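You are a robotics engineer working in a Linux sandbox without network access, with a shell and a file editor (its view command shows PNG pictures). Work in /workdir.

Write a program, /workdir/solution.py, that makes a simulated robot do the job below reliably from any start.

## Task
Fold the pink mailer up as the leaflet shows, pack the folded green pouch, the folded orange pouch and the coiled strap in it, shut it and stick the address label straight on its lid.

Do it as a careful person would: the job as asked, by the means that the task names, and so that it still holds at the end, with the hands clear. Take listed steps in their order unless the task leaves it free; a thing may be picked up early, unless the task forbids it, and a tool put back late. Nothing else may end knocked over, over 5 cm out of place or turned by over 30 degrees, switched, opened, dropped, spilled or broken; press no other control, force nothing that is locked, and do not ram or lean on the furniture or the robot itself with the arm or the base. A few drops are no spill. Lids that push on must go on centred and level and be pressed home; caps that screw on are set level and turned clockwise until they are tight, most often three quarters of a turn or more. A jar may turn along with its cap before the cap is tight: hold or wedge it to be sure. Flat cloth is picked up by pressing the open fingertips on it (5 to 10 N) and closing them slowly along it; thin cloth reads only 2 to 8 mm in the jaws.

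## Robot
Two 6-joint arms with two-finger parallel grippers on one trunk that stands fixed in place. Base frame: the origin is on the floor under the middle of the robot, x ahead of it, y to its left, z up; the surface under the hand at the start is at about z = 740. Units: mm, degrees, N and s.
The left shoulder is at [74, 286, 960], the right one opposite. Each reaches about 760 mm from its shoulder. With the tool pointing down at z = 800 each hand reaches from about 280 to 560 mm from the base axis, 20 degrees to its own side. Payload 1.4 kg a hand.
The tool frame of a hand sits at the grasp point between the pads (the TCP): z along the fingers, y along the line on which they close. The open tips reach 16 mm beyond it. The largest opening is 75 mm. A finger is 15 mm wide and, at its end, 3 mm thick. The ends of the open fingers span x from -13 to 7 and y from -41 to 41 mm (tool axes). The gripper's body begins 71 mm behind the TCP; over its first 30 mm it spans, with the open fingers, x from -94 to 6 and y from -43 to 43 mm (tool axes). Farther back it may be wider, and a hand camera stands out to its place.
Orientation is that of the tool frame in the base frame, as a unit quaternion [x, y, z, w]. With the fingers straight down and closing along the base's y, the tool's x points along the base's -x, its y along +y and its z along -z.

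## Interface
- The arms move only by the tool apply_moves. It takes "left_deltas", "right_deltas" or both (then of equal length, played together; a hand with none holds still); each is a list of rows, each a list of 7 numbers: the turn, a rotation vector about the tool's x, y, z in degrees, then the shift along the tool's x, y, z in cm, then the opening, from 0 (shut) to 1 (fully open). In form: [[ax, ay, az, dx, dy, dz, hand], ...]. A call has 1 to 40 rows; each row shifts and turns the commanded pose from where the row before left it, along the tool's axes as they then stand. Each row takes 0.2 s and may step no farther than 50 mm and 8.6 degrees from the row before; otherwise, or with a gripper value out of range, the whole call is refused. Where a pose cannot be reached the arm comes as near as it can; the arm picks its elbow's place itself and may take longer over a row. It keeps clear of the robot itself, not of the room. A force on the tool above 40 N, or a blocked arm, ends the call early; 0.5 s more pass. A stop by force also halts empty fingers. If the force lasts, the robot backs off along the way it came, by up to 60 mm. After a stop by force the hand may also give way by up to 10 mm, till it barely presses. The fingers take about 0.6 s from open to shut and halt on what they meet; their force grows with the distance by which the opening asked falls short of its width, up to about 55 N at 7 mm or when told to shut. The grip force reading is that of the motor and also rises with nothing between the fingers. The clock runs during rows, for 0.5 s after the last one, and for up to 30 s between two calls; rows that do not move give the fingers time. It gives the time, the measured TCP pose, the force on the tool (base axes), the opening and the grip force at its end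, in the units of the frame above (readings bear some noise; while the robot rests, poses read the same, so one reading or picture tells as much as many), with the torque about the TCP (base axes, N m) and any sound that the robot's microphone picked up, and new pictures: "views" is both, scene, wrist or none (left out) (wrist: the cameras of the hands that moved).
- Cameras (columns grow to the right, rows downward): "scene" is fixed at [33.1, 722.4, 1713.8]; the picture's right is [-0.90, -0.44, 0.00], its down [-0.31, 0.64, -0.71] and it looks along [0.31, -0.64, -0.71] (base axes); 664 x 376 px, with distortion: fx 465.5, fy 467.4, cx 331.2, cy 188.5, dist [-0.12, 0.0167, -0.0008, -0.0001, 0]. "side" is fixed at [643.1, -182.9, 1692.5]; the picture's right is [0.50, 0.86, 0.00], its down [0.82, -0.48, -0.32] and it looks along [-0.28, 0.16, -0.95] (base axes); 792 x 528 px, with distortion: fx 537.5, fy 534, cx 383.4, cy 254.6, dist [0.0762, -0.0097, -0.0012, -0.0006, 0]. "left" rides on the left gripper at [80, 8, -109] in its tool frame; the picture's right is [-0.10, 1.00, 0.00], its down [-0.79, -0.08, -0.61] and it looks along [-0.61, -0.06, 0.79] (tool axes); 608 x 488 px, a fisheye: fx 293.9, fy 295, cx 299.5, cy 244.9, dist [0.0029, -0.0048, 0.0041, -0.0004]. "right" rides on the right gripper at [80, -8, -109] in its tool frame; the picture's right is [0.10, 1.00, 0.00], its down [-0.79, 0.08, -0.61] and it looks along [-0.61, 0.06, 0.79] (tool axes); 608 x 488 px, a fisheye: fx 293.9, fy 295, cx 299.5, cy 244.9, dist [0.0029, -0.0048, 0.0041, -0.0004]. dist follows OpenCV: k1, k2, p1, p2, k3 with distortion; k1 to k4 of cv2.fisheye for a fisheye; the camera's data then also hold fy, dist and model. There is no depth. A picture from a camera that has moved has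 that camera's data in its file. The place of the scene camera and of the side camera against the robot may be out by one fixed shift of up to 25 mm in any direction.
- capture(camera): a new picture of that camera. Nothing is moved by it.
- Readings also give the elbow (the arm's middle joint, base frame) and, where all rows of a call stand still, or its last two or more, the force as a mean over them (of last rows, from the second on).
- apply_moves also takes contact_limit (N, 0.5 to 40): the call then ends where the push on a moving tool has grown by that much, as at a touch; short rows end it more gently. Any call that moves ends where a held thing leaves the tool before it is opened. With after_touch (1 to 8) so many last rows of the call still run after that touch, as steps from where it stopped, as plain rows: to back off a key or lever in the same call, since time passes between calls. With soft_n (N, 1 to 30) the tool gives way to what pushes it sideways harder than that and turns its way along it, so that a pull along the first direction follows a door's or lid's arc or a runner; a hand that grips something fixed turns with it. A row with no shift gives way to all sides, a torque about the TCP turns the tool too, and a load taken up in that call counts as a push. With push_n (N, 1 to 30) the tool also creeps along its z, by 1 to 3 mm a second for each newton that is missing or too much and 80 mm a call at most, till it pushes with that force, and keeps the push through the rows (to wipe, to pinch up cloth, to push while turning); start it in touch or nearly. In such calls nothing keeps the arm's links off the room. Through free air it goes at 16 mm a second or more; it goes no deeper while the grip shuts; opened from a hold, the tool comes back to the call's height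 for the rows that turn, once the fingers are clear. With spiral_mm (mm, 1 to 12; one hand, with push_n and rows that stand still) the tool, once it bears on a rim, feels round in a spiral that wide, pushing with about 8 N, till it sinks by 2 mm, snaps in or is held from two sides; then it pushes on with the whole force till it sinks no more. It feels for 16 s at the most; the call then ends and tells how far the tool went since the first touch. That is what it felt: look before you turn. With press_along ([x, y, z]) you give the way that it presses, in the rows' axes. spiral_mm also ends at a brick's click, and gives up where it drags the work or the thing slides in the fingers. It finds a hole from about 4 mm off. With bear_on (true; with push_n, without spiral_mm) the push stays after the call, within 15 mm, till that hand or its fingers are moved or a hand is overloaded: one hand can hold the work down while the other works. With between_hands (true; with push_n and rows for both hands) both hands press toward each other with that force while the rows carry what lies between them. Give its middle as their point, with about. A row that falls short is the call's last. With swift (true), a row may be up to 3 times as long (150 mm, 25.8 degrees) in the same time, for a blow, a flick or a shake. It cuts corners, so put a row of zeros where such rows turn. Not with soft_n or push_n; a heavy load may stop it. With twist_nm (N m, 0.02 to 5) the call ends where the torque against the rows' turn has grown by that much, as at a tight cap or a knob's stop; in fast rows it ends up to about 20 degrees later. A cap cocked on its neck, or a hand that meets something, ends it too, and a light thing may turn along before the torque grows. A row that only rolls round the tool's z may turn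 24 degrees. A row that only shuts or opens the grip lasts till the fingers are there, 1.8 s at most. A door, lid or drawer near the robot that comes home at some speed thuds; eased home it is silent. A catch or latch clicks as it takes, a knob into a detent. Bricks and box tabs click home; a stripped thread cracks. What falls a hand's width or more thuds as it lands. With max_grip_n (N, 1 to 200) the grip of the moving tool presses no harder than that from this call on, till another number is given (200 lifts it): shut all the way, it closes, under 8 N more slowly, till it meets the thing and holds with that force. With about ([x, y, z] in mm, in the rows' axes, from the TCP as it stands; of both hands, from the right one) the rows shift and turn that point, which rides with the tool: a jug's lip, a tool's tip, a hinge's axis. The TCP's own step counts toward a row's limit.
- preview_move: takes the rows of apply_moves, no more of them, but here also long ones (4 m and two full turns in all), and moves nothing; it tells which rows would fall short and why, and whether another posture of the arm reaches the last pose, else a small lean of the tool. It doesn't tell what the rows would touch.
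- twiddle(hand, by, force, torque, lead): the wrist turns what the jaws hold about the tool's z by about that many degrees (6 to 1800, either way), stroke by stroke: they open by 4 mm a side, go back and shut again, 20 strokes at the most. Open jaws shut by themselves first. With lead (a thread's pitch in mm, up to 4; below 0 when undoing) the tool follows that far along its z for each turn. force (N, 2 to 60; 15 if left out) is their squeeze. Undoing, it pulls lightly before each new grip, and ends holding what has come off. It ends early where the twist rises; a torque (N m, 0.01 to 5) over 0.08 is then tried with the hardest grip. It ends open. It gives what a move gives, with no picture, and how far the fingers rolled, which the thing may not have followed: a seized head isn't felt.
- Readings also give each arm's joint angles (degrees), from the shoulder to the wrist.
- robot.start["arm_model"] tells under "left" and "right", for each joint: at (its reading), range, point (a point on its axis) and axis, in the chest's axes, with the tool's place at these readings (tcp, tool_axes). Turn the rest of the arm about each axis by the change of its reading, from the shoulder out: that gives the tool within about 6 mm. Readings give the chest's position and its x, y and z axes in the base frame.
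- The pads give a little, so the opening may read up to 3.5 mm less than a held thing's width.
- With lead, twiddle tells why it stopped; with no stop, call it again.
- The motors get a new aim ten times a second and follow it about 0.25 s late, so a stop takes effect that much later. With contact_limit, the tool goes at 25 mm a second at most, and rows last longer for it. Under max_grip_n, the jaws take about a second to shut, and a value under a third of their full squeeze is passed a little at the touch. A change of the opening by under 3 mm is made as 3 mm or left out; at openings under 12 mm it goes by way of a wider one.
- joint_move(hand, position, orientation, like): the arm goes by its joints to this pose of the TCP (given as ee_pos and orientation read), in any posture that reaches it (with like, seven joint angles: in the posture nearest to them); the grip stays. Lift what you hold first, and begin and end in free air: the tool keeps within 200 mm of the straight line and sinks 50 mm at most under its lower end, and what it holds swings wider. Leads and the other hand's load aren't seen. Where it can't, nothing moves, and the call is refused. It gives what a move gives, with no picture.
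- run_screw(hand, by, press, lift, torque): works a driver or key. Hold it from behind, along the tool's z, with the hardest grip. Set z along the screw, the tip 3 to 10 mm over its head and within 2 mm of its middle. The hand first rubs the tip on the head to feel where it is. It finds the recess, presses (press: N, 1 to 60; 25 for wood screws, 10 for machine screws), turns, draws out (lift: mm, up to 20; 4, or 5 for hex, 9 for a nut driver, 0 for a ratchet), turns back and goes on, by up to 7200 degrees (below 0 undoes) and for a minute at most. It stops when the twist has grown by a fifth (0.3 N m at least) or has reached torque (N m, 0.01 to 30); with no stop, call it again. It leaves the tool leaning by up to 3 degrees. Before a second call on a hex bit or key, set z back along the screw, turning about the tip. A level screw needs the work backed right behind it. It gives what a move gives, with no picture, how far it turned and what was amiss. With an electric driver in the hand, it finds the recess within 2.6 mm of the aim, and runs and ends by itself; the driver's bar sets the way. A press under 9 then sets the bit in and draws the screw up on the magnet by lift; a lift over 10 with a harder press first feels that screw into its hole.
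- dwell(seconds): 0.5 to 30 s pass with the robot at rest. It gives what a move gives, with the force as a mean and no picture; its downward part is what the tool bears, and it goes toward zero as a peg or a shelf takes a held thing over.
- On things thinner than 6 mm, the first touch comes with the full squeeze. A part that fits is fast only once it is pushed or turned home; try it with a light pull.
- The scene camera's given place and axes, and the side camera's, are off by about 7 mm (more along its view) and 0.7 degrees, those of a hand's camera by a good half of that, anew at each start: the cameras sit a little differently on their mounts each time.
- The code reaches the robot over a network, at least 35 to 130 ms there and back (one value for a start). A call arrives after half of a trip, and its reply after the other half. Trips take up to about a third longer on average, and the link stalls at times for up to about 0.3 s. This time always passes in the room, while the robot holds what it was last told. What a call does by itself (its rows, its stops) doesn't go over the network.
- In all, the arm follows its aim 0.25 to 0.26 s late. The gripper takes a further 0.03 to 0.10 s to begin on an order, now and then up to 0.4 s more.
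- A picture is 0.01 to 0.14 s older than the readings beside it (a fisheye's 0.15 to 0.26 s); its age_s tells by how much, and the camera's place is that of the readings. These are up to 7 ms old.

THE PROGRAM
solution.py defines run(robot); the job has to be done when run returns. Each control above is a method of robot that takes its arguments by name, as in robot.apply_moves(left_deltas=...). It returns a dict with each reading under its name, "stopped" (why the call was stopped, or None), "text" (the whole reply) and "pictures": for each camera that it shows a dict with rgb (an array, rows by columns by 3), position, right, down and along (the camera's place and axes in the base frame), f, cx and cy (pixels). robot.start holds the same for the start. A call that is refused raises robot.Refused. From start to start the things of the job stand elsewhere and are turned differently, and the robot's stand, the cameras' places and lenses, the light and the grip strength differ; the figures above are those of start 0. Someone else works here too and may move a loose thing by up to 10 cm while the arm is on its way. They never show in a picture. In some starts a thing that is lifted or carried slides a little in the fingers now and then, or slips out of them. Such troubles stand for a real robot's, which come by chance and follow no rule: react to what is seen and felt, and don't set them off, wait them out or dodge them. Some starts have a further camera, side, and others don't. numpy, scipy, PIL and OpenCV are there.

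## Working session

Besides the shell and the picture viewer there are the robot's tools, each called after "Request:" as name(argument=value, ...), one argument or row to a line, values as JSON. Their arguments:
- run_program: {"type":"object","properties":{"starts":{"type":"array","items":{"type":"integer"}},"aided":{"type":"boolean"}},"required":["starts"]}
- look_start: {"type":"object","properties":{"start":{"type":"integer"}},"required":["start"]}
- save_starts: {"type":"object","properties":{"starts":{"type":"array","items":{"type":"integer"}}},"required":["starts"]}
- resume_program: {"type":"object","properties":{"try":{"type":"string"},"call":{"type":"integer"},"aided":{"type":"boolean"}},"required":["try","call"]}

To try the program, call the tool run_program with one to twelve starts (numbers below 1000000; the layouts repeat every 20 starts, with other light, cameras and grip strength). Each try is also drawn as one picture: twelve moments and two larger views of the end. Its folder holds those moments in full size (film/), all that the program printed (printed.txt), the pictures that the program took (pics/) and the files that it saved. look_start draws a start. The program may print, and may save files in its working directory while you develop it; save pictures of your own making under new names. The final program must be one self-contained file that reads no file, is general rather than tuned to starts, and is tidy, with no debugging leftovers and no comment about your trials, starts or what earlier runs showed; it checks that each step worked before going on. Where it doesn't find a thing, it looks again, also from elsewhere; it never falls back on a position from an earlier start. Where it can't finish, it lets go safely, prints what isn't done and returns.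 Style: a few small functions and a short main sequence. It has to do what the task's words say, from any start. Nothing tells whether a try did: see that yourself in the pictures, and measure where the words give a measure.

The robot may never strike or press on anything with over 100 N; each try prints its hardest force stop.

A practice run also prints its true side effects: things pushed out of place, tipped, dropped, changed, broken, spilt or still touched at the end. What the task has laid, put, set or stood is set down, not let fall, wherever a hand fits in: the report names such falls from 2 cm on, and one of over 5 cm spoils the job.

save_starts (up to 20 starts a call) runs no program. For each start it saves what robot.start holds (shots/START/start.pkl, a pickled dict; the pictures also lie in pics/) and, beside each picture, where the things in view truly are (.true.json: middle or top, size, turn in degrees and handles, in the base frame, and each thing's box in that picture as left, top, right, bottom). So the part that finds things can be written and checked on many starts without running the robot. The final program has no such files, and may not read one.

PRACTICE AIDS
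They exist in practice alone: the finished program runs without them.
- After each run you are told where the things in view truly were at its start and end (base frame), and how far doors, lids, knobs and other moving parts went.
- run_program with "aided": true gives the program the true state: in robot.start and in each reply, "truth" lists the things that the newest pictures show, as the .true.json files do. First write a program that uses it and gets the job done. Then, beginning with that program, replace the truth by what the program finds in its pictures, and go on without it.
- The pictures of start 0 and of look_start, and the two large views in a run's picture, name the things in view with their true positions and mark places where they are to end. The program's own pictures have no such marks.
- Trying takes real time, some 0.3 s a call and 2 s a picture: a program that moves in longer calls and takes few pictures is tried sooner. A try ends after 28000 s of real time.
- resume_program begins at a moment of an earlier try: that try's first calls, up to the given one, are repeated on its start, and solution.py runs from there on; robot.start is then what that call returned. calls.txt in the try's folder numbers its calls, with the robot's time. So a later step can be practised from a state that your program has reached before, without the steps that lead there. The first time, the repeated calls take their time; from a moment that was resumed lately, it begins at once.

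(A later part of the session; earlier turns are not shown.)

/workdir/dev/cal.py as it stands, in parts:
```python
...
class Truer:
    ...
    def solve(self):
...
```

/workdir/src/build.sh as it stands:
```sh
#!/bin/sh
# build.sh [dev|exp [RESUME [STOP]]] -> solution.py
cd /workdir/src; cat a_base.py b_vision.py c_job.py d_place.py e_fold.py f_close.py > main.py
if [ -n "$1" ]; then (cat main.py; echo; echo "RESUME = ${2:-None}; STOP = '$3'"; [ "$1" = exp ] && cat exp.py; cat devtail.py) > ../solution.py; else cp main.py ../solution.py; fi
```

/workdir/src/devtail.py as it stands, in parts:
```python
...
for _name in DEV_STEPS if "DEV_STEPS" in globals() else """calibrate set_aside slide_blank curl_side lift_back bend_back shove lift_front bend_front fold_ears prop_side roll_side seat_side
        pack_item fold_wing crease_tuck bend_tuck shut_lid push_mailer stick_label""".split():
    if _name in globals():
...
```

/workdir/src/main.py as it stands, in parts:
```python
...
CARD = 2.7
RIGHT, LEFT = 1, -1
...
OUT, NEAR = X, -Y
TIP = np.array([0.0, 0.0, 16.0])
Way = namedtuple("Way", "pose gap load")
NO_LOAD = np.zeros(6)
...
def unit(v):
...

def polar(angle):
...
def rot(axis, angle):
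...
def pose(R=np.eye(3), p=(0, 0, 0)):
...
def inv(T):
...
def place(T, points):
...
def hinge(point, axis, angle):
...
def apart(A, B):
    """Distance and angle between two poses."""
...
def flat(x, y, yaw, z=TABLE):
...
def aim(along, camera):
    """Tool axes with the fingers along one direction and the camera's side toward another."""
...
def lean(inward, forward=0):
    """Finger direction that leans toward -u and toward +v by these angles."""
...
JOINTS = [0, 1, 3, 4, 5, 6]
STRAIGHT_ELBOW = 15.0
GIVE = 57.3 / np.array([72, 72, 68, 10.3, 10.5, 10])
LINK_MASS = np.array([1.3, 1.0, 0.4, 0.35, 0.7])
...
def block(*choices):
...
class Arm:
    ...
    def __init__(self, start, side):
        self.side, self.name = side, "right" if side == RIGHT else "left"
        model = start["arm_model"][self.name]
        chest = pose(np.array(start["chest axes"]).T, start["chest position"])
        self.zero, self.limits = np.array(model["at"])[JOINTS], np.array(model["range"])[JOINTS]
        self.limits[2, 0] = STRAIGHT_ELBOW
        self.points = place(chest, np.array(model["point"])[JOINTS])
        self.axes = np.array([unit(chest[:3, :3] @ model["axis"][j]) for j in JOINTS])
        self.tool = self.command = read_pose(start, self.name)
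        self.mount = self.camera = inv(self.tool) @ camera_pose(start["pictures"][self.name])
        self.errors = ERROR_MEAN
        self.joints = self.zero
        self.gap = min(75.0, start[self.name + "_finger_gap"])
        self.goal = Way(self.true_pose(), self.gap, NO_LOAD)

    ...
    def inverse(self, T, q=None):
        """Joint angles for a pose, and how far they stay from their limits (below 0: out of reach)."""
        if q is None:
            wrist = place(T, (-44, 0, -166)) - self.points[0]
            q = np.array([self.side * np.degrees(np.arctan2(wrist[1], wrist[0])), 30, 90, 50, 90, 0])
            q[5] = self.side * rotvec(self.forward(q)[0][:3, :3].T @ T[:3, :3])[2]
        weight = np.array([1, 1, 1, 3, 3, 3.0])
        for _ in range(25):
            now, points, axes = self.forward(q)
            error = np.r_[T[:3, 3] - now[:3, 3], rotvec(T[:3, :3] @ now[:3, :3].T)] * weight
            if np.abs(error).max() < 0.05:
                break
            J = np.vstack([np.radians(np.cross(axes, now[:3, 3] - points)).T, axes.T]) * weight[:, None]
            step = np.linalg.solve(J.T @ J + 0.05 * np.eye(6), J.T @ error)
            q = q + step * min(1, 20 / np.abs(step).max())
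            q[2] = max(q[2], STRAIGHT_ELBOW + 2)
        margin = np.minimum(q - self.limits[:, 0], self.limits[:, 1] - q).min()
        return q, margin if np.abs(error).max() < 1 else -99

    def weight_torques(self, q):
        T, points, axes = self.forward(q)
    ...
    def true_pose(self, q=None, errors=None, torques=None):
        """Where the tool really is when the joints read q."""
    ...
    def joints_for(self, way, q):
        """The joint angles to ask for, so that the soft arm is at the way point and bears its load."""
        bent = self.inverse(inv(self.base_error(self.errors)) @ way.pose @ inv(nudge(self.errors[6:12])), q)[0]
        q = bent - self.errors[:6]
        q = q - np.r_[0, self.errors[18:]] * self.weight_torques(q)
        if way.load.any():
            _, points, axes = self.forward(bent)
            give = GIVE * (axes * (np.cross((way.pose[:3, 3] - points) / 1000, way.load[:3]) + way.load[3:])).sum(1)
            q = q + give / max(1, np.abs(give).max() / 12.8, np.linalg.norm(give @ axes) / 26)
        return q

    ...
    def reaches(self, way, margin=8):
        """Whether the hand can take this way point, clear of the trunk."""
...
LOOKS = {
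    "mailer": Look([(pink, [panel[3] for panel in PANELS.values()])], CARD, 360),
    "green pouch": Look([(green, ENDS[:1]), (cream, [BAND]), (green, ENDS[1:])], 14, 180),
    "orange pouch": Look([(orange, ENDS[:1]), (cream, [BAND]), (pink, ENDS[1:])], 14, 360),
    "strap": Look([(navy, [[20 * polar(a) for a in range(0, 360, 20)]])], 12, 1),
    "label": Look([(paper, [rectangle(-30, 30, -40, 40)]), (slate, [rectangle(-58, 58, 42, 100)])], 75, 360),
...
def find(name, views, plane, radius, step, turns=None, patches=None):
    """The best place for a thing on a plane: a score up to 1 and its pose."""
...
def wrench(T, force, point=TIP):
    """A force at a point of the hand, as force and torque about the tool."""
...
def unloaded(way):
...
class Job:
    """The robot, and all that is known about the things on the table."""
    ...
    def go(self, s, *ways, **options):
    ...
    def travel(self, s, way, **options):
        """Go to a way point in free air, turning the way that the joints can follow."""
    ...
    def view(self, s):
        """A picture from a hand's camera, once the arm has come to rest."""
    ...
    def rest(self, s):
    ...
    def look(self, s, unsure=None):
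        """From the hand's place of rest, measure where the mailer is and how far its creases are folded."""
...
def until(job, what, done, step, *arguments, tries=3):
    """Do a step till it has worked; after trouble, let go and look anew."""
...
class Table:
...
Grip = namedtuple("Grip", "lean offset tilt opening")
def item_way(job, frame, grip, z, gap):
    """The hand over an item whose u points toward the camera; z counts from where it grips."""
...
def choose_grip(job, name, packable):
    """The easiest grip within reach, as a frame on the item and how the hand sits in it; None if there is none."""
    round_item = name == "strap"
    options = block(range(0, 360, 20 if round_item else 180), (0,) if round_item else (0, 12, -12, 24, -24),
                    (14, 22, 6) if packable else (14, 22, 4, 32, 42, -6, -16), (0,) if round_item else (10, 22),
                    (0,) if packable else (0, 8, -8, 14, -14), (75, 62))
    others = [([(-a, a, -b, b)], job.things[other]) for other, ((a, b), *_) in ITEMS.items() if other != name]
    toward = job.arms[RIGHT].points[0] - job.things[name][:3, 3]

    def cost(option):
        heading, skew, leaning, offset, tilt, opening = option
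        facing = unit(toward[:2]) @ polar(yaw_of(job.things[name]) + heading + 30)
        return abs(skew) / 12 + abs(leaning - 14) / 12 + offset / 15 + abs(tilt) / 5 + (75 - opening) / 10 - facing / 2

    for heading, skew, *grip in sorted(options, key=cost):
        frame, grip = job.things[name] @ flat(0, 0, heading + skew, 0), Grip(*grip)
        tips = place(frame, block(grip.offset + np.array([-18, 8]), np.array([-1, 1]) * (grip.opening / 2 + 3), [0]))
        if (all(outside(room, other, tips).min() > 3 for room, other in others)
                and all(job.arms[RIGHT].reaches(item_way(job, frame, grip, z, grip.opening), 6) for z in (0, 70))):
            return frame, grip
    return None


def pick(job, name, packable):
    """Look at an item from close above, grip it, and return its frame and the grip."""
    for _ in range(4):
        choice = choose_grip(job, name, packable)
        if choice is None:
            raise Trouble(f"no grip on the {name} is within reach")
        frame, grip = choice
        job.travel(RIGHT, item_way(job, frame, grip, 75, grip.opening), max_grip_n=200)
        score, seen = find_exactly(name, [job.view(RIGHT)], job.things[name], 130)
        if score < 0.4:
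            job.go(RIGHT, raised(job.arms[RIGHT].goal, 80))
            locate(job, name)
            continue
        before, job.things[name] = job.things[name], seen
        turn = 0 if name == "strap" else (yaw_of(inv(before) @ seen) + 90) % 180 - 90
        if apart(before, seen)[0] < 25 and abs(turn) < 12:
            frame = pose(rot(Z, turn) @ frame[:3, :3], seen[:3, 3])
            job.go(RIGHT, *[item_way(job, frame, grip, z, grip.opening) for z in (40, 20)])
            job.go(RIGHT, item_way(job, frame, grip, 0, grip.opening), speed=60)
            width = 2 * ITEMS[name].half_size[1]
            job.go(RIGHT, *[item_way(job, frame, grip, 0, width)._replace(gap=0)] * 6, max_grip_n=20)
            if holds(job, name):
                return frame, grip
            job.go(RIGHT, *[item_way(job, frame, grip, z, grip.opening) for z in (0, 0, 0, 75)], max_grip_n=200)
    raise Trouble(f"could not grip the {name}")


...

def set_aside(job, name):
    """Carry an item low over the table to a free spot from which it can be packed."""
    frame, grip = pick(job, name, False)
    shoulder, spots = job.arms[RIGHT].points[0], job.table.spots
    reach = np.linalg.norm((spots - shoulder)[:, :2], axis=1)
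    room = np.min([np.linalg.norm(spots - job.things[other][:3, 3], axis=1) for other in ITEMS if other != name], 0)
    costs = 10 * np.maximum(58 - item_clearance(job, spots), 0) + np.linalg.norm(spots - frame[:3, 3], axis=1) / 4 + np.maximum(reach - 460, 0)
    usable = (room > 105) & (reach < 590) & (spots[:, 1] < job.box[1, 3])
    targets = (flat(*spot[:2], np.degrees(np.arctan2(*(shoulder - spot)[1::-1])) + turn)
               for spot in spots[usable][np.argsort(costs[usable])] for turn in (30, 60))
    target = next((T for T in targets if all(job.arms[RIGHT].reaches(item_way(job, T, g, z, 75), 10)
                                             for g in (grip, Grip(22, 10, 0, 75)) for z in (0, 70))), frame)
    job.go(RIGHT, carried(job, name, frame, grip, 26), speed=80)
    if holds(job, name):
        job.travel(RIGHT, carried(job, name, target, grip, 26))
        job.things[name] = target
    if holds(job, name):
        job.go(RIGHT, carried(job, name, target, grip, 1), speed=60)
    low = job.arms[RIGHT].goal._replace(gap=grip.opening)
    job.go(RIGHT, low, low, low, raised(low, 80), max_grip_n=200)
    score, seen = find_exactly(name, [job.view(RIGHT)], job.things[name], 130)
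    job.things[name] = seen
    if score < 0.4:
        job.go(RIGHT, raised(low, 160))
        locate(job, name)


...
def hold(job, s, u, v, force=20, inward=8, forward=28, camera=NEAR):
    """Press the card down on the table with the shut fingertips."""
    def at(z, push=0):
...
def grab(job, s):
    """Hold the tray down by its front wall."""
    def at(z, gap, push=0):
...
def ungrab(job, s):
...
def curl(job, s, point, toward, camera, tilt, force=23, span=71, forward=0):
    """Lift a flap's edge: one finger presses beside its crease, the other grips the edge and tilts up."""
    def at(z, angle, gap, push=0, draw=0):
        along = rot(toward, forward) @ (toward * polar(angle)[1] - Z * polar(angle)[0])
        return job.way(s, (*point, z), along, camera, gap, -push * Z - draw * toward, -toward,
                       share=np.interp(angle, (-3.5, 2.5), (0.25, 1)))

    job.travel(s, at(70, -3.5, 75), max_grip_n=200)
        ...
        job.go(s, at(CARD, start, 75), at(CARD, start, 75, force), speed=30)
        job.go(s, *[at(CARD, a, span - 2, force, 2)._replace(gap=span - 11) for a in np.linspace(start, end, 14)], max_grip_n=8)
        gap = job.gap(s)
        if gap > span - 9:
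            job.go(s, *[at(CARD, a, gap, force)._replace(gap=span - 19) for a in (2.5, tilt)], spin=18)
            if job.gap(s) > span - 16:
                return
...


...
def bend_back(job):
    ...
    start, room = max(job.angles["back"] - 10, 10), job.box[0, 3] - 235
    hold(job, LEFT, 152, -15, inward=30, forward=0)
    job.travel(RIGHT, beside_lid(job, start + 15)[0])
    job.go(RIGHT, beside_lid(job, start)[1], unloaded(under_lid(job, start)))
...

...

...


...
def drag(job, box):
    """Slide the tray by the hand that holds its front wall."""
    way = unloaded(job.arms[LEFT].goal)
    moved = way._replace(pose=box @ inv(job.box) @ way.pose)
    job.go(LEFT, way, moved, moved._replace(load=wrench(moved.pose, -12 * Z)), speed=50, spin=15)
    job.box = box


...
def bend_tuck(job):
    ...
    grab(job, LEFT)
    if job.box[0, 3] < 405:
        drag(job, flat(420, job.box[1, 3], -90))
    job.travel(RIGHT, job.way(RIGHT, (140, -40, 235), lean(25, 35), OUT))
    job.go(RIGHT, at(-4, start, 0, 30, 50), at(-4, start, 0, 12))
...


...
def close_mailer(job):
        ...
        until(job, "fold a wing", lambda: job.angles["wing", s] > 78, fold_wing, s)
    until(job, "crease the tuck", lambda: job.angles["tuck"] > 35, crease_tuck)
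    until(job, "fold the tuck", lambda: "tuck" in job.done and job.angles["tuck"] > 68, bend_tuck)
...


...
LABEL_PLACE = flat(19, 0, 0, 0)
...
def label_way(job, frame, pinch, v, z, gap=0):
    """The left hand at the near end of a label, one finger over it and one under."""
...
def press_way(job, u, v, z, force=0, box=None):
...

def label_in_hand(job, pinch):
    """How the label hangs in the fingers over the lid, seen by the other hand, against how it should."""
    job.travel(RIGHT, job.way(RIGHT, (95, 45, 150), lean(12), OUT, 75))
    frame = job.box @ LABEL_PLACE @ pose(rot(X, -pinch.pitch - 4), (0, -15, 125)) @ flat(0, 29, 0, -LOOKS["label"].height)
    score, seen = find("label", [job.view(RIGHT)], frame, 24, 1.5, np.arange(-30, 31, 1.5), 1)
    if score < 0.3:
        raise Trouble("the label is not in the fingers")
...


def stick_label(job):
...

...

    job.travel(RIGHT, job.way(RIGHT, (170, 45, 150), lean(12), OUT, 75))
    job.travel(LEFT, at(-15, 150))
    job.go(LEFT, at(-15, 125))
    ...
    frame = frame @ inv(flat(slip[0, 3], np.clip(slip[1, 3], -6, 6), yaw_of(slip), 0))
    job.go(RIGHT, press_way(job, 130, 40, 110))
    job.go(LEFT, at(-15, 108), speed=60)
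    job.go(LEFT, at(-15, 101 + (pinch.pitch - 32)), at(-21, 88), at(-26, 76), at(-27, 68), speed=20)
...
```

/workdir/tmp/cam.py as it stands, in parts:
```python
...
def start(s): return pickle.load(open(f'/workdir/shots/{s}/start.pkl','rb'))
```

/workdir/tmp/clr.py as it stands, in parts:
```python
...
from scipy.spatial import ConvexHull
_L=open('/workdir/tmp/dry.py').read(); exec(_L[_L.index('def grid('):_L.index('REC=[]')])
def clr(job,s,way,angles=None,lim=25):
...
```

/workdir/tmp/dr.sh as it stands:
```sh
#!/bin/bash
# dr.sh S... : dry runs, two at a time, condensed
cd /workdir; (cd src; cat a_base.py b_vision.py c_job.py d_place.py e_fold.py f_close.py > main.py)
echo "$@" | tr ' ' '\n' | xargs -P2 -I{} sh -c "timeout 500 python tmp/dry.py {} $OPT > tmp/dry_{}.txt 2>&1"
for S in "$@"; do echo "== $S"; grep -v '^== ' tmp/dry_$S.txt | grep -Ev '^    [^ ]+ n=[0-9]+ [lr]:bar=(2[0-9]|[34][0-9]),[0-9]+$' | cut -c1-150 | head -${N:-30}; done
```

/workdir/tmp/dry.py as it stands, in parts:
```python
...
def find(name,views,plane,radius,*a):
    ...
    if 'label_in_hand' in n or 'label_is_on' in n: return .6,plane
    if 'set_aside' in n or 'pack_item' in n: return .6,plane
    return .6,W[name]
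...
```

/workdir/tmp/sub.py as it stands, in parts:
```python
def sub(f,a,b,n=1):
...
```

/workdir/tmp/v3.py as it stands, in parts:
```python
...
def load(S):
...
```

```bash
cd /workdir; cat tmp/sub.py; cat > tmp/e1.py <<'E'
exec(open('/workdir/tmp/sub.py').read())
sub('a','STRAIGHT_ELBOW = 15.0\n','LEAST_ELBOW = 28.0\n')
sub('a','self.limits[2, 0] = STRAIGHT_ELBOW','self.limits[2, 0] = LEAST_ELBOW')
sub('a','''            step = np.linalg.solve(J.T @ J + 0.05 * np.eye(6), J.T @ error)
            q = q + step * min(1, 20 / np.abs(step).max())
            q[2] = max(q[2], STRAIGHT_ELBOW + 2)
''','''            step = np.linalg.solve(J.T @ J + 0.05 * np.eye(6), J.T @ error)
            if q[2] < LEAST_ELBOW - 7 and step[2] < 0:
                J[:, 2] = 0
                step = np.linalg.solve(J.T @ J + 0.05 * np.eye(6), J.T @ error)
            q = q + step * min(1, 20 / np.abs(step).max())
            q[2] = max(q[2], LEAST_ELBOW - 8)
''')
sub('a','''            give = GIVE * (axes * (np.cross((way.pose[:3, 3] - points) / 1000, way.load[:3]) + way.load[3:])).sum(1)
            q = q + give / max(1, np.abs(give).max() / 12.8, np.linalg.norm(give @ axes) / 26)
''','''            levers = np.cross(axes, way.pose[:3, 3] - points)
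            give = GIVE * (levers @ way.load[:3] / 1000 + axes @ way.load[3:])
            shift, turn = np.linalg.norm(np.radians(give) @ levers), np.linalg.norm(give @ axes)
            q = q + give / max(1, np.abs(give).max() / 12.8, shift / 138, turn / 26)
''')
sub('e','''._replace(gap=span - 11) for a in np.linspace(start, end, 14)], max_grip_n=8)
        gap = job.gap(s)
        if gap > span - 9:
            job.go(s, *[at(CARD, a, gap, force)._replace(gap=span - 19) for a in (2.5, tilt)], spin=18)''',
'''._replace(gap=span - 14) for a in np.linspace(start, end, 14)], max_grip_n=6)
        gap = job.gap(s)
        if gap > span - 11.5:
            job.go(s, *[at(CARD, a, gap, force)._replace(gap=span - 19) for a in (2.5, tilt)], spin=18, max_grip_n=8)''')
sub('e','''    hold(job, LEFT, 152, -15, inward=30, forward=0)
''','''    near = np.clip(310 - place(job.box, (-152, -15, 0))[0], 0, 85)
    hold(job, LEFT, 152, near / 3 - 15, inward=30, forward=-near / 4)
''')
sub('d','''(14, 22, 6) if packable else (14, 22, 4, 32, 42, -6, -16), (0,) if round_item else (10, 22),
                    (0,) if packable else (0, 8, -8, 14, -14), (75, 62))''',
'''(14, 22, 6) if packable else (14, 22, 4, 32, 40, 47, -6, -16), (0,) if round_item else (10, 22),
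                    (0,) if packable else (0, 6, -6), (75, 62))''')
sub('d','''        if apart(before, seen)[0] < 25 and abs(turn) < 12:
            frame = pose(rot(Z, turn) @ frame[:3, :3], seen[:3, 3])
''','''        frame = pose(rot(Z, turn) @ frame[:3, :3], seen[:3, 3])
        if apart(before, seen)[0] < 25 and abs(turn) < 12 and job.arms[RIGHT].reaches(item_way(job, frame, grip, 0, 75), 3):
''')
sub('f','''    """Slide the tray by the hand that holds its front wall."""
    way = unloaded(job.arms[LEFT].goal)
    moved = way._replace(pose=box @ inv(job.box) @ way.pose)
    job.go(LEFT, way, moved, moved._replace(load=wrench(moved.pose, -12 * Z)), speed=50, spin=15)
    job.box = box
''','''    """Slide the tray by its front wall."""
    grab(job, LEFT)
    way = unloaded(job.arms[LEFT].goal)
    job.go(LEFT, way, way._replace(pose=box @ inv(job.box) @ way.pose), speed=50, spin=15)
    job.box = box
    ungrab(job, LEFT)
    job.rest(LEFT)
    job.look(RIGHT)
''')
sub('f','''    if job.box[0, 3] < 405:
        drag(job, flat(420, job.box[1, 3], -90))
''','')
sub('f','''    until(job, "crease the tuck",''','''    until(job, "move the tray up", lambda: job.box[0, 3] > 402, drag, flat(422, job.box[1, 3], -90))
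    until(job, "crease the tuck",''')
sub('f','''    job.travel(RIGHT, job.way(RIGHT, (95, 45, 150), lean(12), OUT, 75))
    frame = job.box @ LABEL_PLACE @ pose(rot(X, -pinch.pitch - 4), (0, -15, 125)) @ flat(0, 29, 0, -LOOKS["label"].height)
    score, seen = find("label", [job.view(RIGHT)], frame, 24, 1.5, np.arange(-30, 31, 1.5), 1)
''','''    job.go(RIGHT, above_label(job, 19))
    frame = inv(job.box) @ job.arms[LEFT].true_pose() @ inv(label_way(job, job.box, pinch, 0, 0).pose) @ job.box
    frame = job.box @ frame @ pose(rot(X, -pinch.pitch - 4)) @ flat(0, 29, 0, -LOOKS["label"].height)
    score, seen = find("label", [job.view(RIGHT)], frame, 24, 1, np.arange(-30, 31, 1), 1)
    job.go(RIGHT, above_label(job, 170))
''')
sub('f','''def label_in_hand(job, pinch):''','''def above_label(job, u):
    return job.way(RIGHT, (u, 70, 165), lean(0, 8), gap=75)


def label_in_hand(job, pinch):''')
sub('f','''    job.travel(RIGHT, job.way(RIGHT, (170, 45, 150), lean(12), OUT, 75))
    job.travel(LEFT, at(-15, 150))''','''    job.travel(RIGHT, above_label(job, 170))
    job.travel(LEFT, at(-15, 150))''')
sub('f','''    job.go(RIGHT, press_way(job, 130, 40, 110))
''','''    job.travel(RIGHT, press_way(job, 130, 40, 110))
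''')
E
python3 tmp/e1.py; grep -n "STRAIGHT_ELBOW" src/[a-f]_*.py tmp/*.py | head
```

```text
def sub(f,a,b,n=1):
    f=f if '/' in f else '/workdir/src/'+{x[0]:x for x in ('a_base.py','b_vision.py','c_job.py','d_place.py','e_fold.py','f_close.py')}.get(f,f)
    s=open(f).read(); assert s.count(a)>=1,(f,a); assert n==0 or s.count(a)==1,('many',f,a); open(f,'w').write(s.replace(a,b))
tmp/e1.py:2:sub('a','STRAIGHT_ELBOW = 15.0\n','LEAST_ELBOW = 28.0\n')
tmp/e1.py:3:sub('a','self.limits[2, 0] = STRAIGHT_ELBOW','self.limits[2, 0] = LEAST_ELBOW')
tmp/e1.py:6:            q[2] = max(q[2], STRAIGHT_ELBOW + 2)
```

```bash
cd /workdir; cat > tmp/e2.py <<'E'
exec(open('/workdir/tmp/sub.py').read())
sub('f','''    frame = inv(job.box) @ job.arms[LEFT].true_pose() @ inv(label_way(job, job.box, pinch, 0, 0).pose) @ job.box
    frame = job.box @ frame @ pose(rot(X, -pinch.pitch - 4)) @ flat(0, 29, 0, -LOOKS["label"].height)
''','''    frame = job.box @ LABEL_PLACE @ pose(rot(X, -pinch.pitch - 4), (0, -15, 125)) @ flat(0, 29, 0, -LOOKS["label"].height)
''')
sub('devtail.py','pack_item fold_wing crease_tuck','pack_item fold_wing drag crease_tuck')
E
python3 tmp/e2.py; N=40 bash tmp/dr.sh 7 13 8 4
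```

```text
== 7
stations (335,0,-90) (395,0,-90)
  67 58 set_aside orange pouch (365,87,-69)
   -> (432,-324,-154)
  80 70 set_aside green pouch (365,87,-69)
   -> (504,-414,-164)
  94 82 set_aside strap (365,87,-69)
   -> (324,-330,-126)
 113 98 slide_blank (365,87,-69)
    stick_label:1920>label_in_hand:1898 n=6 r:ik=-8,j2,3
    stick_label:1920>label_in_hand:1901 n=6 r:ik=-8,j2,0
The mailer is folded, packed, shut and labelled.
time 901 calls 540 cpu 15
== 13
stations (255,0,-90) (385,0,-90)
  68 58 set_aside orange pouch (328,44,-49)
   -> (456,-396,-164)
  81 70 set_aside green pouch (328,44,-49)
   -> (540,-324,-153)
  94 82 set_aside strap (328,44,-49)
   -> (516,-486,-172)
 113 98 slide_blank (328,44,-49)
    stick_label:1920>label_in_hand:1898 n=6 r:ik=-8,j2,3
    stick_label:1920>label_in_hand:1901 n=6 r:ik=-8,j2,0
The mailer is folded, packed, shut and labelled.
time 905 calls 540 cpu 15
== 8
stations (305,-150,-90) (385,-165,-90)
  70 58 set_aside orange pouch (270,77,-107)
   -> (390,-486,-179)
  83 70 set_aside green pouch (270,77,-107)
   -> (360,-588,166)
  98 82 set_aside strap (270,77,-107)
   -> (498,-450,-139)
 113 94 set_aside strap (270,77,-107)
   -> (498,-498,-174)
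 133 110 slide_blank (270,77,-107)
    curl_side:1315>uncurl:1307 n=11 l:ik=-6,j3,10
    curl_side:1318>rest:793>travel:739 n=14 l:ik=2,j3,0
    bend_front:1462 n=4 r:ik=3,j2,1
    fold_ears:1519>fold_ear:1501>travel:739 n=15 r:ik=-20,j5,14
    fold_ears:1519>fold_ear:1502 n=4 r:ik=-16,j5,0
    fold_ears:1519>fold_ear:1503 n=19 r:ik=-2,j5,0
    fold_ears:1519>fold_ear:1505 n=9 r:ik=4,j5,8
    roll_side:1642>prop_side:1570 n=10 ARMS=-1,body|wrist,9
    roll_side:1647>true_up_walls:1544 n=4 r:ik=4,j2,0
    fold_wing:1694 n=7 r:ik=4,j3,4
    crease_tuck:1727 n=12 r:ik=-3,j3,11
 857 515 push_mailer (422,-165,-90)
    stick_label:1928 n=10 l:pole=113,9
    stick_label:1929 n=2 l:pole=116,0
The mailer is folded, packed, shut and labelled.
time 934 calls 559 cpu 15
== 4
stations (375,0,-90) (395,0,-90)
  66 58 set_aside strap (450,56,-77)
   -> (378,-324,-154)
  79 70 set_aside green pouch (450,56,-77)
   -> (504,-324,-153)
  97 86 slide_blank (450,56,-77)
    stick_label:1920>label_in_hand:1898 n=6 r:ik=-8,j2,3
    stick_label:1920>label_in_hand:1901 n=6 r:ik=-8,j2,0
The mailer is folded, packed, shut and labelled.
time 870 calls 521 cpu 14
```

```bash
cd /workdir; python3 - <<'E'
exec(open('/workdir/tmp/sub.py').read())
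sub('f','(u, 70, 165), lean(0, 8), gap=75','(u, 60, 160), lean(0, 20), gap=75')
E
N=40 bash tmp/dr.sh 7 14; sh src/build.sh dev
```

```text
== 7
stations (335,0,-90) (395,0,-90)
  67 58 set_aside orange pouch (365,87,-69)
   -> (432,-324,-154)
  80 70 set_aside green pouch (365,87,-69)
   -> (504,-414,-164)
  94 82 set_aside strap (365,87,-69)
   -> (324,-330,-126)
 113 98 slide_blank (365,87,-69)
The mailer is folded, packed, shut and labelled.
time 898 calls 540 cpu 15
== 14
stations (335,0,-90) (395,0,-90)
  65 58 set_aside strap (431,176,-72)
   -> (318,-324,-125)
  79 70 set_aside green pouch (431,176,-72)
   -> (486,-324,-153)
  93 82 set_aside orange pouch (431,176,-72)
set the orange pouch aside: no grip on the orange pouch is within reach
    let_go:822 n=8 l:ik=4,j3,7
    let_go:824 n=1 l:ik=4,j3,0
 105 92 set_aside orange pouch (431,176,-72)
set the orange pouch aside: no grip on the orange pouch is within reach
 105 96 set_aside orange pouch (431,176,-72)
set the orange pouch aside: no grip on the orange pouch is within reach
Stopped: could not set the orange pouch aside. Not done: make room, fold walls, fold sides, pack, close mailer, label mailer.
time 106 calls 102 cpu 14
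```

```bash
cd /workdir; cat > tmp/q5.py <<'E'
exec(open('/workdir/tmp/env.py').read())
st=pickle.load(open('shots/14/start.pkl','rb')); job=Job(types.SimpleNamespace(start=st)); arm=job.arms[RIGHT]
c=flat(662+4,-55+6,115); res=[]
for h,sk,ln,off,tilt in block((0,180),(0,12,-12,24,-24,34,-34),(4,14,22,32,40,47),(22,32),(0,6,-6,12,-12,18,-18)):
    fr=c@flat(0,0,h+sk,0); m=min(arm.inverse(item_way(job,fr,Grip(ln,off,tilt,75),z,75).pose)[1] for z in (0,70))
    if m>3: res.append((abs(tilt),abs(sk),h,sk,ln,off,tilt,round(m)))
for r in sorted(res)[:45]: print(r[2:],end=' ')
E
python3 tmp/q5.py
```

```text
(0, 34, 47, 22, -12, 10) (0, 34, 47, 32, -12, 14) (0, 24, 47, 22, -18, 4) (0, 24, 47, 32, -18, 6) (0, 34, 32, 32, -18, 5) (0, 34, 40, 22, -18, 16) (0, 34, 40, 32, -18, 20) (0, 34, 47, 22, -18, 26) (0, 34, 47, 32, -18, 28) (180, -34, 40, 22, 18, 7) (180, -34, 40, 32, 18, 11) (180, -34, 47, 22, 18, 17) (180, -34, 47, 32, 18, 19) 
```

```bash
cd /workdir; python3 - <<'E'
exec(open('/workdir/tmp/sub.py').read())
sub('d','''def set_aside(job, name):
    """Carry an item low over the table to a free spot from which it can be packed."""
''','''def swivel(job, name):
    """Push one end of a far pouch away, so that its other end swings round within reach."""
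    thing = job.things[name]
    away = unit((thing[:3, 3] - job.arms[RIGHT].points[0]) * (1, 1, 0))
    signs, R = np.sign(away @ thing[:3, :2]), aim(1.3 * away - Z, np.cross(away, Z))

    def at(angle, z):
        point = place(thing, (*signs * ((-25, 0) + 63 * polar(angle) + 25 * polar(angle - 90)), z))
        return Way(pose(R, point - R @ TIP), 0, NO_LOAD)

    job.travel(RIGHT, at(-18, 70))
    job.go(RIGHT, *[at(angle, 8) for angle in (-18, 0, 16, 32, 50)], at(25, 10), at(10, 80), speed=60)
    job.things[name] = thing @ hinge(-25 * signs[0] * X, Z, 48 * signs.prod())


def set_aside(job, name):
    """Carry an item low over the table to a free spot from which it can be packed."""
    if name != "strap" and choose_grip(job, name, False) is None:
        swivel(job, name)
''')
sub('d','(0,) if round_item else (10, 22),','(0,) if round_item else (10, 22) if packable else (10, 22, 30),')
sub('/workdir/tmp/dry.py',"if 'set_aside' in n or 'pack_item' in n: return .6,plane","if 'set_aside' in n or 'pack_item' in n: return .6,plane")
E
OPT=v N=16 bash tmp/dr.sh 14; sh src/build.sh dev
```

```text
== 14
  65 58 choose_stations (431,176,-72)
stations (335,0,-90) (395,0,-90)
  65 58 set_aside strap (431,176,-72)
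  65 58 pick strap False (431,176,-72)
   grip (311,-196,177) (14, 0, 0, 75)
   -> (318,-324,-125)
  79 70 set_aside green pouch (431,176,-72)
  79 70 pick green pouch False (431,176,-72)
   grip (508,-114,164) (14, 10, 0, 75)
   -> (486,-324,-153)
  93 82 set_aside orange pouch (431,176,-72)
 101 84 pick orange pouch False (431,176,-72)
   grip (675,-40,175) (47, 10, 0, 75)
   -> (498,-438,-167)
 122 100 slide_blank (431,176,-72)
    slide_blank:1081 n=34 r:table=10,cam,6
```

Request:
run_program(
  starts=[5,8,10,11,12,13,14,15,16,17,18,19],
  aided=true,
)

```text
start 5: the program ran to its end; ended at 671 s after 404 calls; force stops 0; side effects: none; picture: runs/082_start5/film.png
truly, at the start (base frame, mm): pink mailer middle [429.0, -98.0, 741.0], turned 22.0 degrees; folded green pouch middle [445.0, -383.0, 749.0], turned -138.0 degrees; pink mailer inside top [428.0, -94.0, 743.0], turned 22.0 degrees; folded orange pouch middle [319.0, -340.0, 749.0], turned 15.0 degrees; coiled strap middle [621.0, -200.0, 749.0], turned 158.0 degrees; address label middle [398.0, 289.0, 815.0], turned -101.0 degrees; pink mailer left lid wing middle [266.0, 23.0, 741.0], turned to 0.0 degrees (shut 90.0, open 0.0); pink mailer left front ear middle [352.0, -221.0, 741.0], turned to -0.0 degrees (shut 90.0, open 0.0); pink mailer lid middle [365.0, 62.0, 741.0], turned to -0.0 degrees (shut 90.0, open 0.0); pink mailer left back ear middle [289.0, -62.0, 741.0], turned to 0.0 degrees (shut 90.0, open 0.0); pink mailer tuck flap middle [335.0, 138.0, 741.0], turned to -0.0 degrees (shut 90.0, open 0.0); pink mailer front wall middle [462.0, -178.0, 741.0], turned to 0.0 degrees (shut 90.0, open 0.0); pink mailer left outer wall middle [312.0, -145.0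, 741.0], turned to -0.0 degrees (shut 90.0, open 0.0); pink mailer back wall middle [397.0, -17.0, 741.0], turned to -0.0 degrees (shut 90.0, open 0.0); pink mailer left wall top middle [281.0, -157.0, 741.0], turned to 0.0 degrees (shut 90.0, open 0.0); pink mailer left inner wall middle [250.0, -170.0, 741.0], turned to 0.0 degrees (shut 90.0, open 0.0)
truly, at the end (base frame, mm): pink mailer middle [448.0, -47.0, 741.0], turned -44.0 degrees; folded green pouch middle [430.0, -443.0, 749.0], turned -160.0 degrees; pink mailer inside top [451.0, -44.0, 743.0], turned -44.0 degrees; folded orange pouch middle [346.0, -420.0, 749.0], turned 14.0 degrees; coiled strap middle [528.0, -422.0, 749.0], turned -170.0 degrees; address label middle [398.0, 289.0, 815.0], turned -101.0 degrees; pink mailer left lid wing middle [436.0, 95.0, 852.0], turned to 0.0 degrees (shut 90.0, open 0.0); pink mailer left back ear middle [415.0, 86.0, 767.0], turned to -17.0 degrees (shut 90.0, open 0.0); pink mailer left inner wall middle [309.0, 88.0, 746.0], turned to 7.3 degrees (shut 90.0, open 0.0); pink mailer left wall top middle [333.0, 65.0, 742.0], turned to 1.5 degrees (shut 90.0, open 0.0); pink mailer left outer wall middle [357.0, 41.0, 742.0], turned to 0.1 degrees (shut 90.0, open 0.0); pink mailer right front ear middle [491.0, -171.0, 771.0], turned to -4.8 degrees (shut 90.0, open 0.0); pink mailer left front ear middle [320.0, -12.0, 770.0], turned to -15.4 degrees (shut 90.0, open 0.0); pink mailer lid middle [513.0, 21.0, 851.0], turned to -0.9 degrees (shut 90.0, open 0.0); pink mailer tuck flap middle [532.0, 40.0, 929.0], turned to 0.3 degrees (shut 90.0, open 0.0); pink mailer front wall middle [408.0, -88.0, 772.0], turned to 87.7 degrees (shut 90.0, open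 0.0)
truly, parts that move: pink mailer left lid wing turns from 90 (shut) to 0 (open) degrees: 0 at the start, 0 to 0.3 on the way, 0 at the end; pink mailer left front ear turns from 90 (shut) to 0 (open) degrees: -0 at the start, -32.7 to 1.3 on the way, -15.4 at the end; pink mailer lid turns from 90 (shut) to 0 (open) degrees: -0 at the start, -0.9 to 10 on the way, -0.9 at the end; pink mailer left back ear turns from 90 (shut) to 0 (open) degrees: 0 at the start, -42.1 to 7.6 on the way, -17 at the end; pink mailer tuck flap turns from 90 (shut) to 0 (open) degrees: -0 at the start, -0 to 0.3 on the way, 0.3 at the end; pink mailer front wall turns from 90 (shut) to 0 (open) degrees: 0 at the start, 0 to 148.2 on the way, 87.7 at the end; pink mailer left outer wall turns from 90 (shut) to 0 (open) degrees: -0 at the start, -0.1 to 1 on the way, 0.1 at the end; pink mailer back wall turns from 90 (shut) to 0 (open) degrees: -0 at the start, -0 to 151.6 on the way, 71.8 at the end
fold the front wall: stopped in row 10 (left hand): the arm was blocked (hand on something outside); the commanded pose is now the measured one
fold the ears in: stopped in row 6 (right hand): the arm was blocked; the commanded pose is now the measured one
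Stopped: could not fold the ears in. Not done: fold sides, pack, close mailer, label mailer.

start 8: the program ran to its end; ended at 506 s after 328 calls; force stops 0; side effects: none; picture: runs/082_start8/film.png
truly, at the start (base frame, mm): pink mailer middle [270.0, 82.0, 741.0], turned -106.0 degrees; folded green pouch middle [364.0, -282.0, 749.0], turned 103.0 degrees; pink mailer inside top [274.0, 81.0, 743.0], turned -106.0 degrees; folded orange pouch middle [226.0, -296.0, 749.0], turned 157.0 degrees; coiled strap middle [231.0, -198.0, 749.0], turned -46.0 degrees; address label middle [428.0, 273.0, 815.0], turned -83.0 degrees; pink mailer back wall middle [354.0, 59.0, 741.0], turned to -0.0 degrees (shut 90.0, open 0.0); pink mailer left back ear middle [385.0, 172.0, 741.0], turned to 0.0 degrees (shut 90.0, open 0.0); pink mailer left outer wall middle [305.0, 204.0, 741.0], turned to -0.0 degrees (shut 90.0, open 0.0); pink mailer front wall middle [187.0, 106.0, 741.0], turned to 0.0 degrees (shut 90.0, open 0.0); pink mailer lid middle [436.0, 36.0, 741.0], turned to -0.0 degrees (shut 90.0, open 0.0); pink mailer left wall top middle [314.0, 237.0, 741.0], turned to 0.0 degrees (shut 90.0, open 0.0); pink mailer right back ear middle [321.0, -54.0, 741.0], turned to 0.0 degrees (shut 90.0, open 0.0); pink mailer left lid wing middle [466.0, 138.0, 741.0], turned to 0.0 degrees (shut 90.0, open 0.0); pink mailer left front ear middle [220.0, 219.0, 741.0], turned to -0.0 degrees (shut 90.0, open 0.0); pink mailer right outer wall middle [236.0, -39.0, 741.0], turned to -0.0 degrees (shut 90.0, open 0.0)
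truly, at the end (base frame, mm): pink mailer middle [422.0, -117.0, 741.0], turned -71.0 degrees; folded green pouch middle [391.0, -568.0, 749.0], turned 171.0 degrees; pink mailer inside top [425.0, -116.0, 743.0], turned -71.0 degrees; folded orange pouch middle [404.0, -465.0, 749.0], turned -177.0 degrees; coiled strap middle [511.0, -437.0, 749.0], turned -5.0 degrees; address label middle [428.0, 273.0, 815.0], turned -83.0 degrees; pink mailer left lid wing middle [472.0, 14.0, 853.0], turned to 0.0 degrees (shut 90.0, open 0.0); pink mailer left inner wall middle [357.0, 65.0, 746.0], turned to 8.1 degrees (shut 90.0, open 0.0); pink mailer right front ear middle [399.0, -250.0, 769.0], turned to -1.3 degrees (shut 90.0, open 0.0); pink mailer left front ear middle [321.0, -29.0, 769.0], turned to -1.3 degrees (shut 90.0, open 0.0); pink mailer left wall top middle [368.0, 34.0, 742.0], turned to 0.8 degrees (shut 90.0, open 0.0); pink mailer left outer wall middle [380.0, 2.0, 742.0], turned to 0.0 degrees (shut 90.0, open 0.0); pink mailer left back ear middle [448.0, 16.0, 768.0], turned to -9.6 degrees (shut 90.0, open 0.0); pink mailer front wall middle [360.0, -139.0, 770.0], turned to 72.5 degrees (shut 90.0, open 0.0); pink mailer right outer wall middle [464.0, -237.0, 741.0], turned to -0.0 degrees (shut 90.0, open 0.0); pink mailer right wall top middle [475.0, -269.0, 742.0], turned to 0.3 degrees (shut 90.0, open 0.0)
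truly, parts that move: pink mailer back wall turns from 90 (shut) to 0 (open) degrees: -0 at the start, -0 to 147.2 on the way, 71.6 at the end; pink mailer left back ear turns from 90 (shut) to 0 (open) degrees: 0 at the start, -25.1 to 7.8 on the way, -9.6 at the end; pink mailer left outer wall turns from 90 (shut) to 0 (open) degrees: -0 at the start, -0.1 to 1.7 on the way, 0 at the end; pink mailer front wall turns from 90 (shut) to 0 (open) degrees: 0 at the start, 0 to 133.1 on the way, 72.5 at the end; pink mailer lid turns from 90 (shut) to 0 (open) degrees: -0 at the start, -0 to 13.1 on the way, 2.5 at the end; pink mailer left wall top turns from 90 (shut) to 0 (open) degrees: 0 at the start, 0 to 14.5 on the way, 0.8 at the end; pink mailer right back ear turns from 90 (shut) to 0 (open) degrees: 0 at the start, -9.9 to 0.1 on the way, -9.7 at the end; pink mailer left lid wing turns from 90 (shut) to 0 (open) degrees: 0 at the start, 0 to 0.1 on the way, 0 at the end
fold the back wall: the finger slid off the back wall
fold the front wall: stopped in row 10 (left hand): the arm was blocked (hand on something outside); the commanded pose is now the measured one
fold the front wall: stopped in row 9 (left hand): the arm was blocked (hand on something outside); the commanded pose is now the measured one
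fold the front wall: stopped in row 9 (left hand): the arm was blocked (hand on something outside); the commanded pose is now the measured one
Stopped: could not fold the front wall. Not done: fold walls, fold sides, pack, close mailer, label mailer.

start 10: the program ran to its end; ended at 1026 s after 600 calls; force stops 0; side effects: none; picture: runs/082_start10/film.png
truly, at the start (base frame, mm): pink mailer middle [313.0, 71.0, 741.0], turned -98.0 degrees; folded green pouch middle [635.0, -221.0, 749.0], turned 103.0 degrees; pink mailer inside top [317.0, 70.0, 743.0], turned -98.0 degrees; folded orange pouch middle [494.0, -282.0, 749.0], turned -168.0 degrees; coiled strap middle [522.0, -165.0, 749.0], turned -100.0 degrees; address label middle [445.0, 348.0, 815.0], turned -122.0 degrees; pink mailer front wall middle [227.0, 83.0, 741.0], turned to 0.0 degrees (shut 90.0, open 0.0); pink mailer right front ear middle [211.0, -33.0, 741.0], turned to -0.0 degrees (shut 90.0, open 0.0); pink mailer left front ear middle [245.0, 199.0, 741.0], turned to -0.0 degrees (shut 90.0, open 0.0); pink mailer right outer wall middle [295.0, -55.0, 741.0], turned to -0.0 degrees (shut 90.0, open 0.0); pink mailer back wall middle [399.0, 58.0, 741.0], turned to -0.0 degrees (shut 90.0, open 0.0); pink mailer left outer wall middle [331.0, 196.0, 741.0], turned to -0.0 degrees (shut 90.0, open 0.0); pink mailer right wall top middle [290.0, -88.0, 741.0], turned to 0.0 degrees (shut 90.0, open 0.0); pink mailer left wall top middle [336.0, 229.0, 741.0], turned to 0.0 degrees (shut 90.0, open 0.0); pink mailer right back ear middle [381.0, -58.0, 741.0], turned to 0.0 degrees (shut 90.0, open 0.0); pink mailer left back ear middle [414.0, 175.0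, 741.0], turned to 0.0 degrees (shut 90.0, open 0.0)
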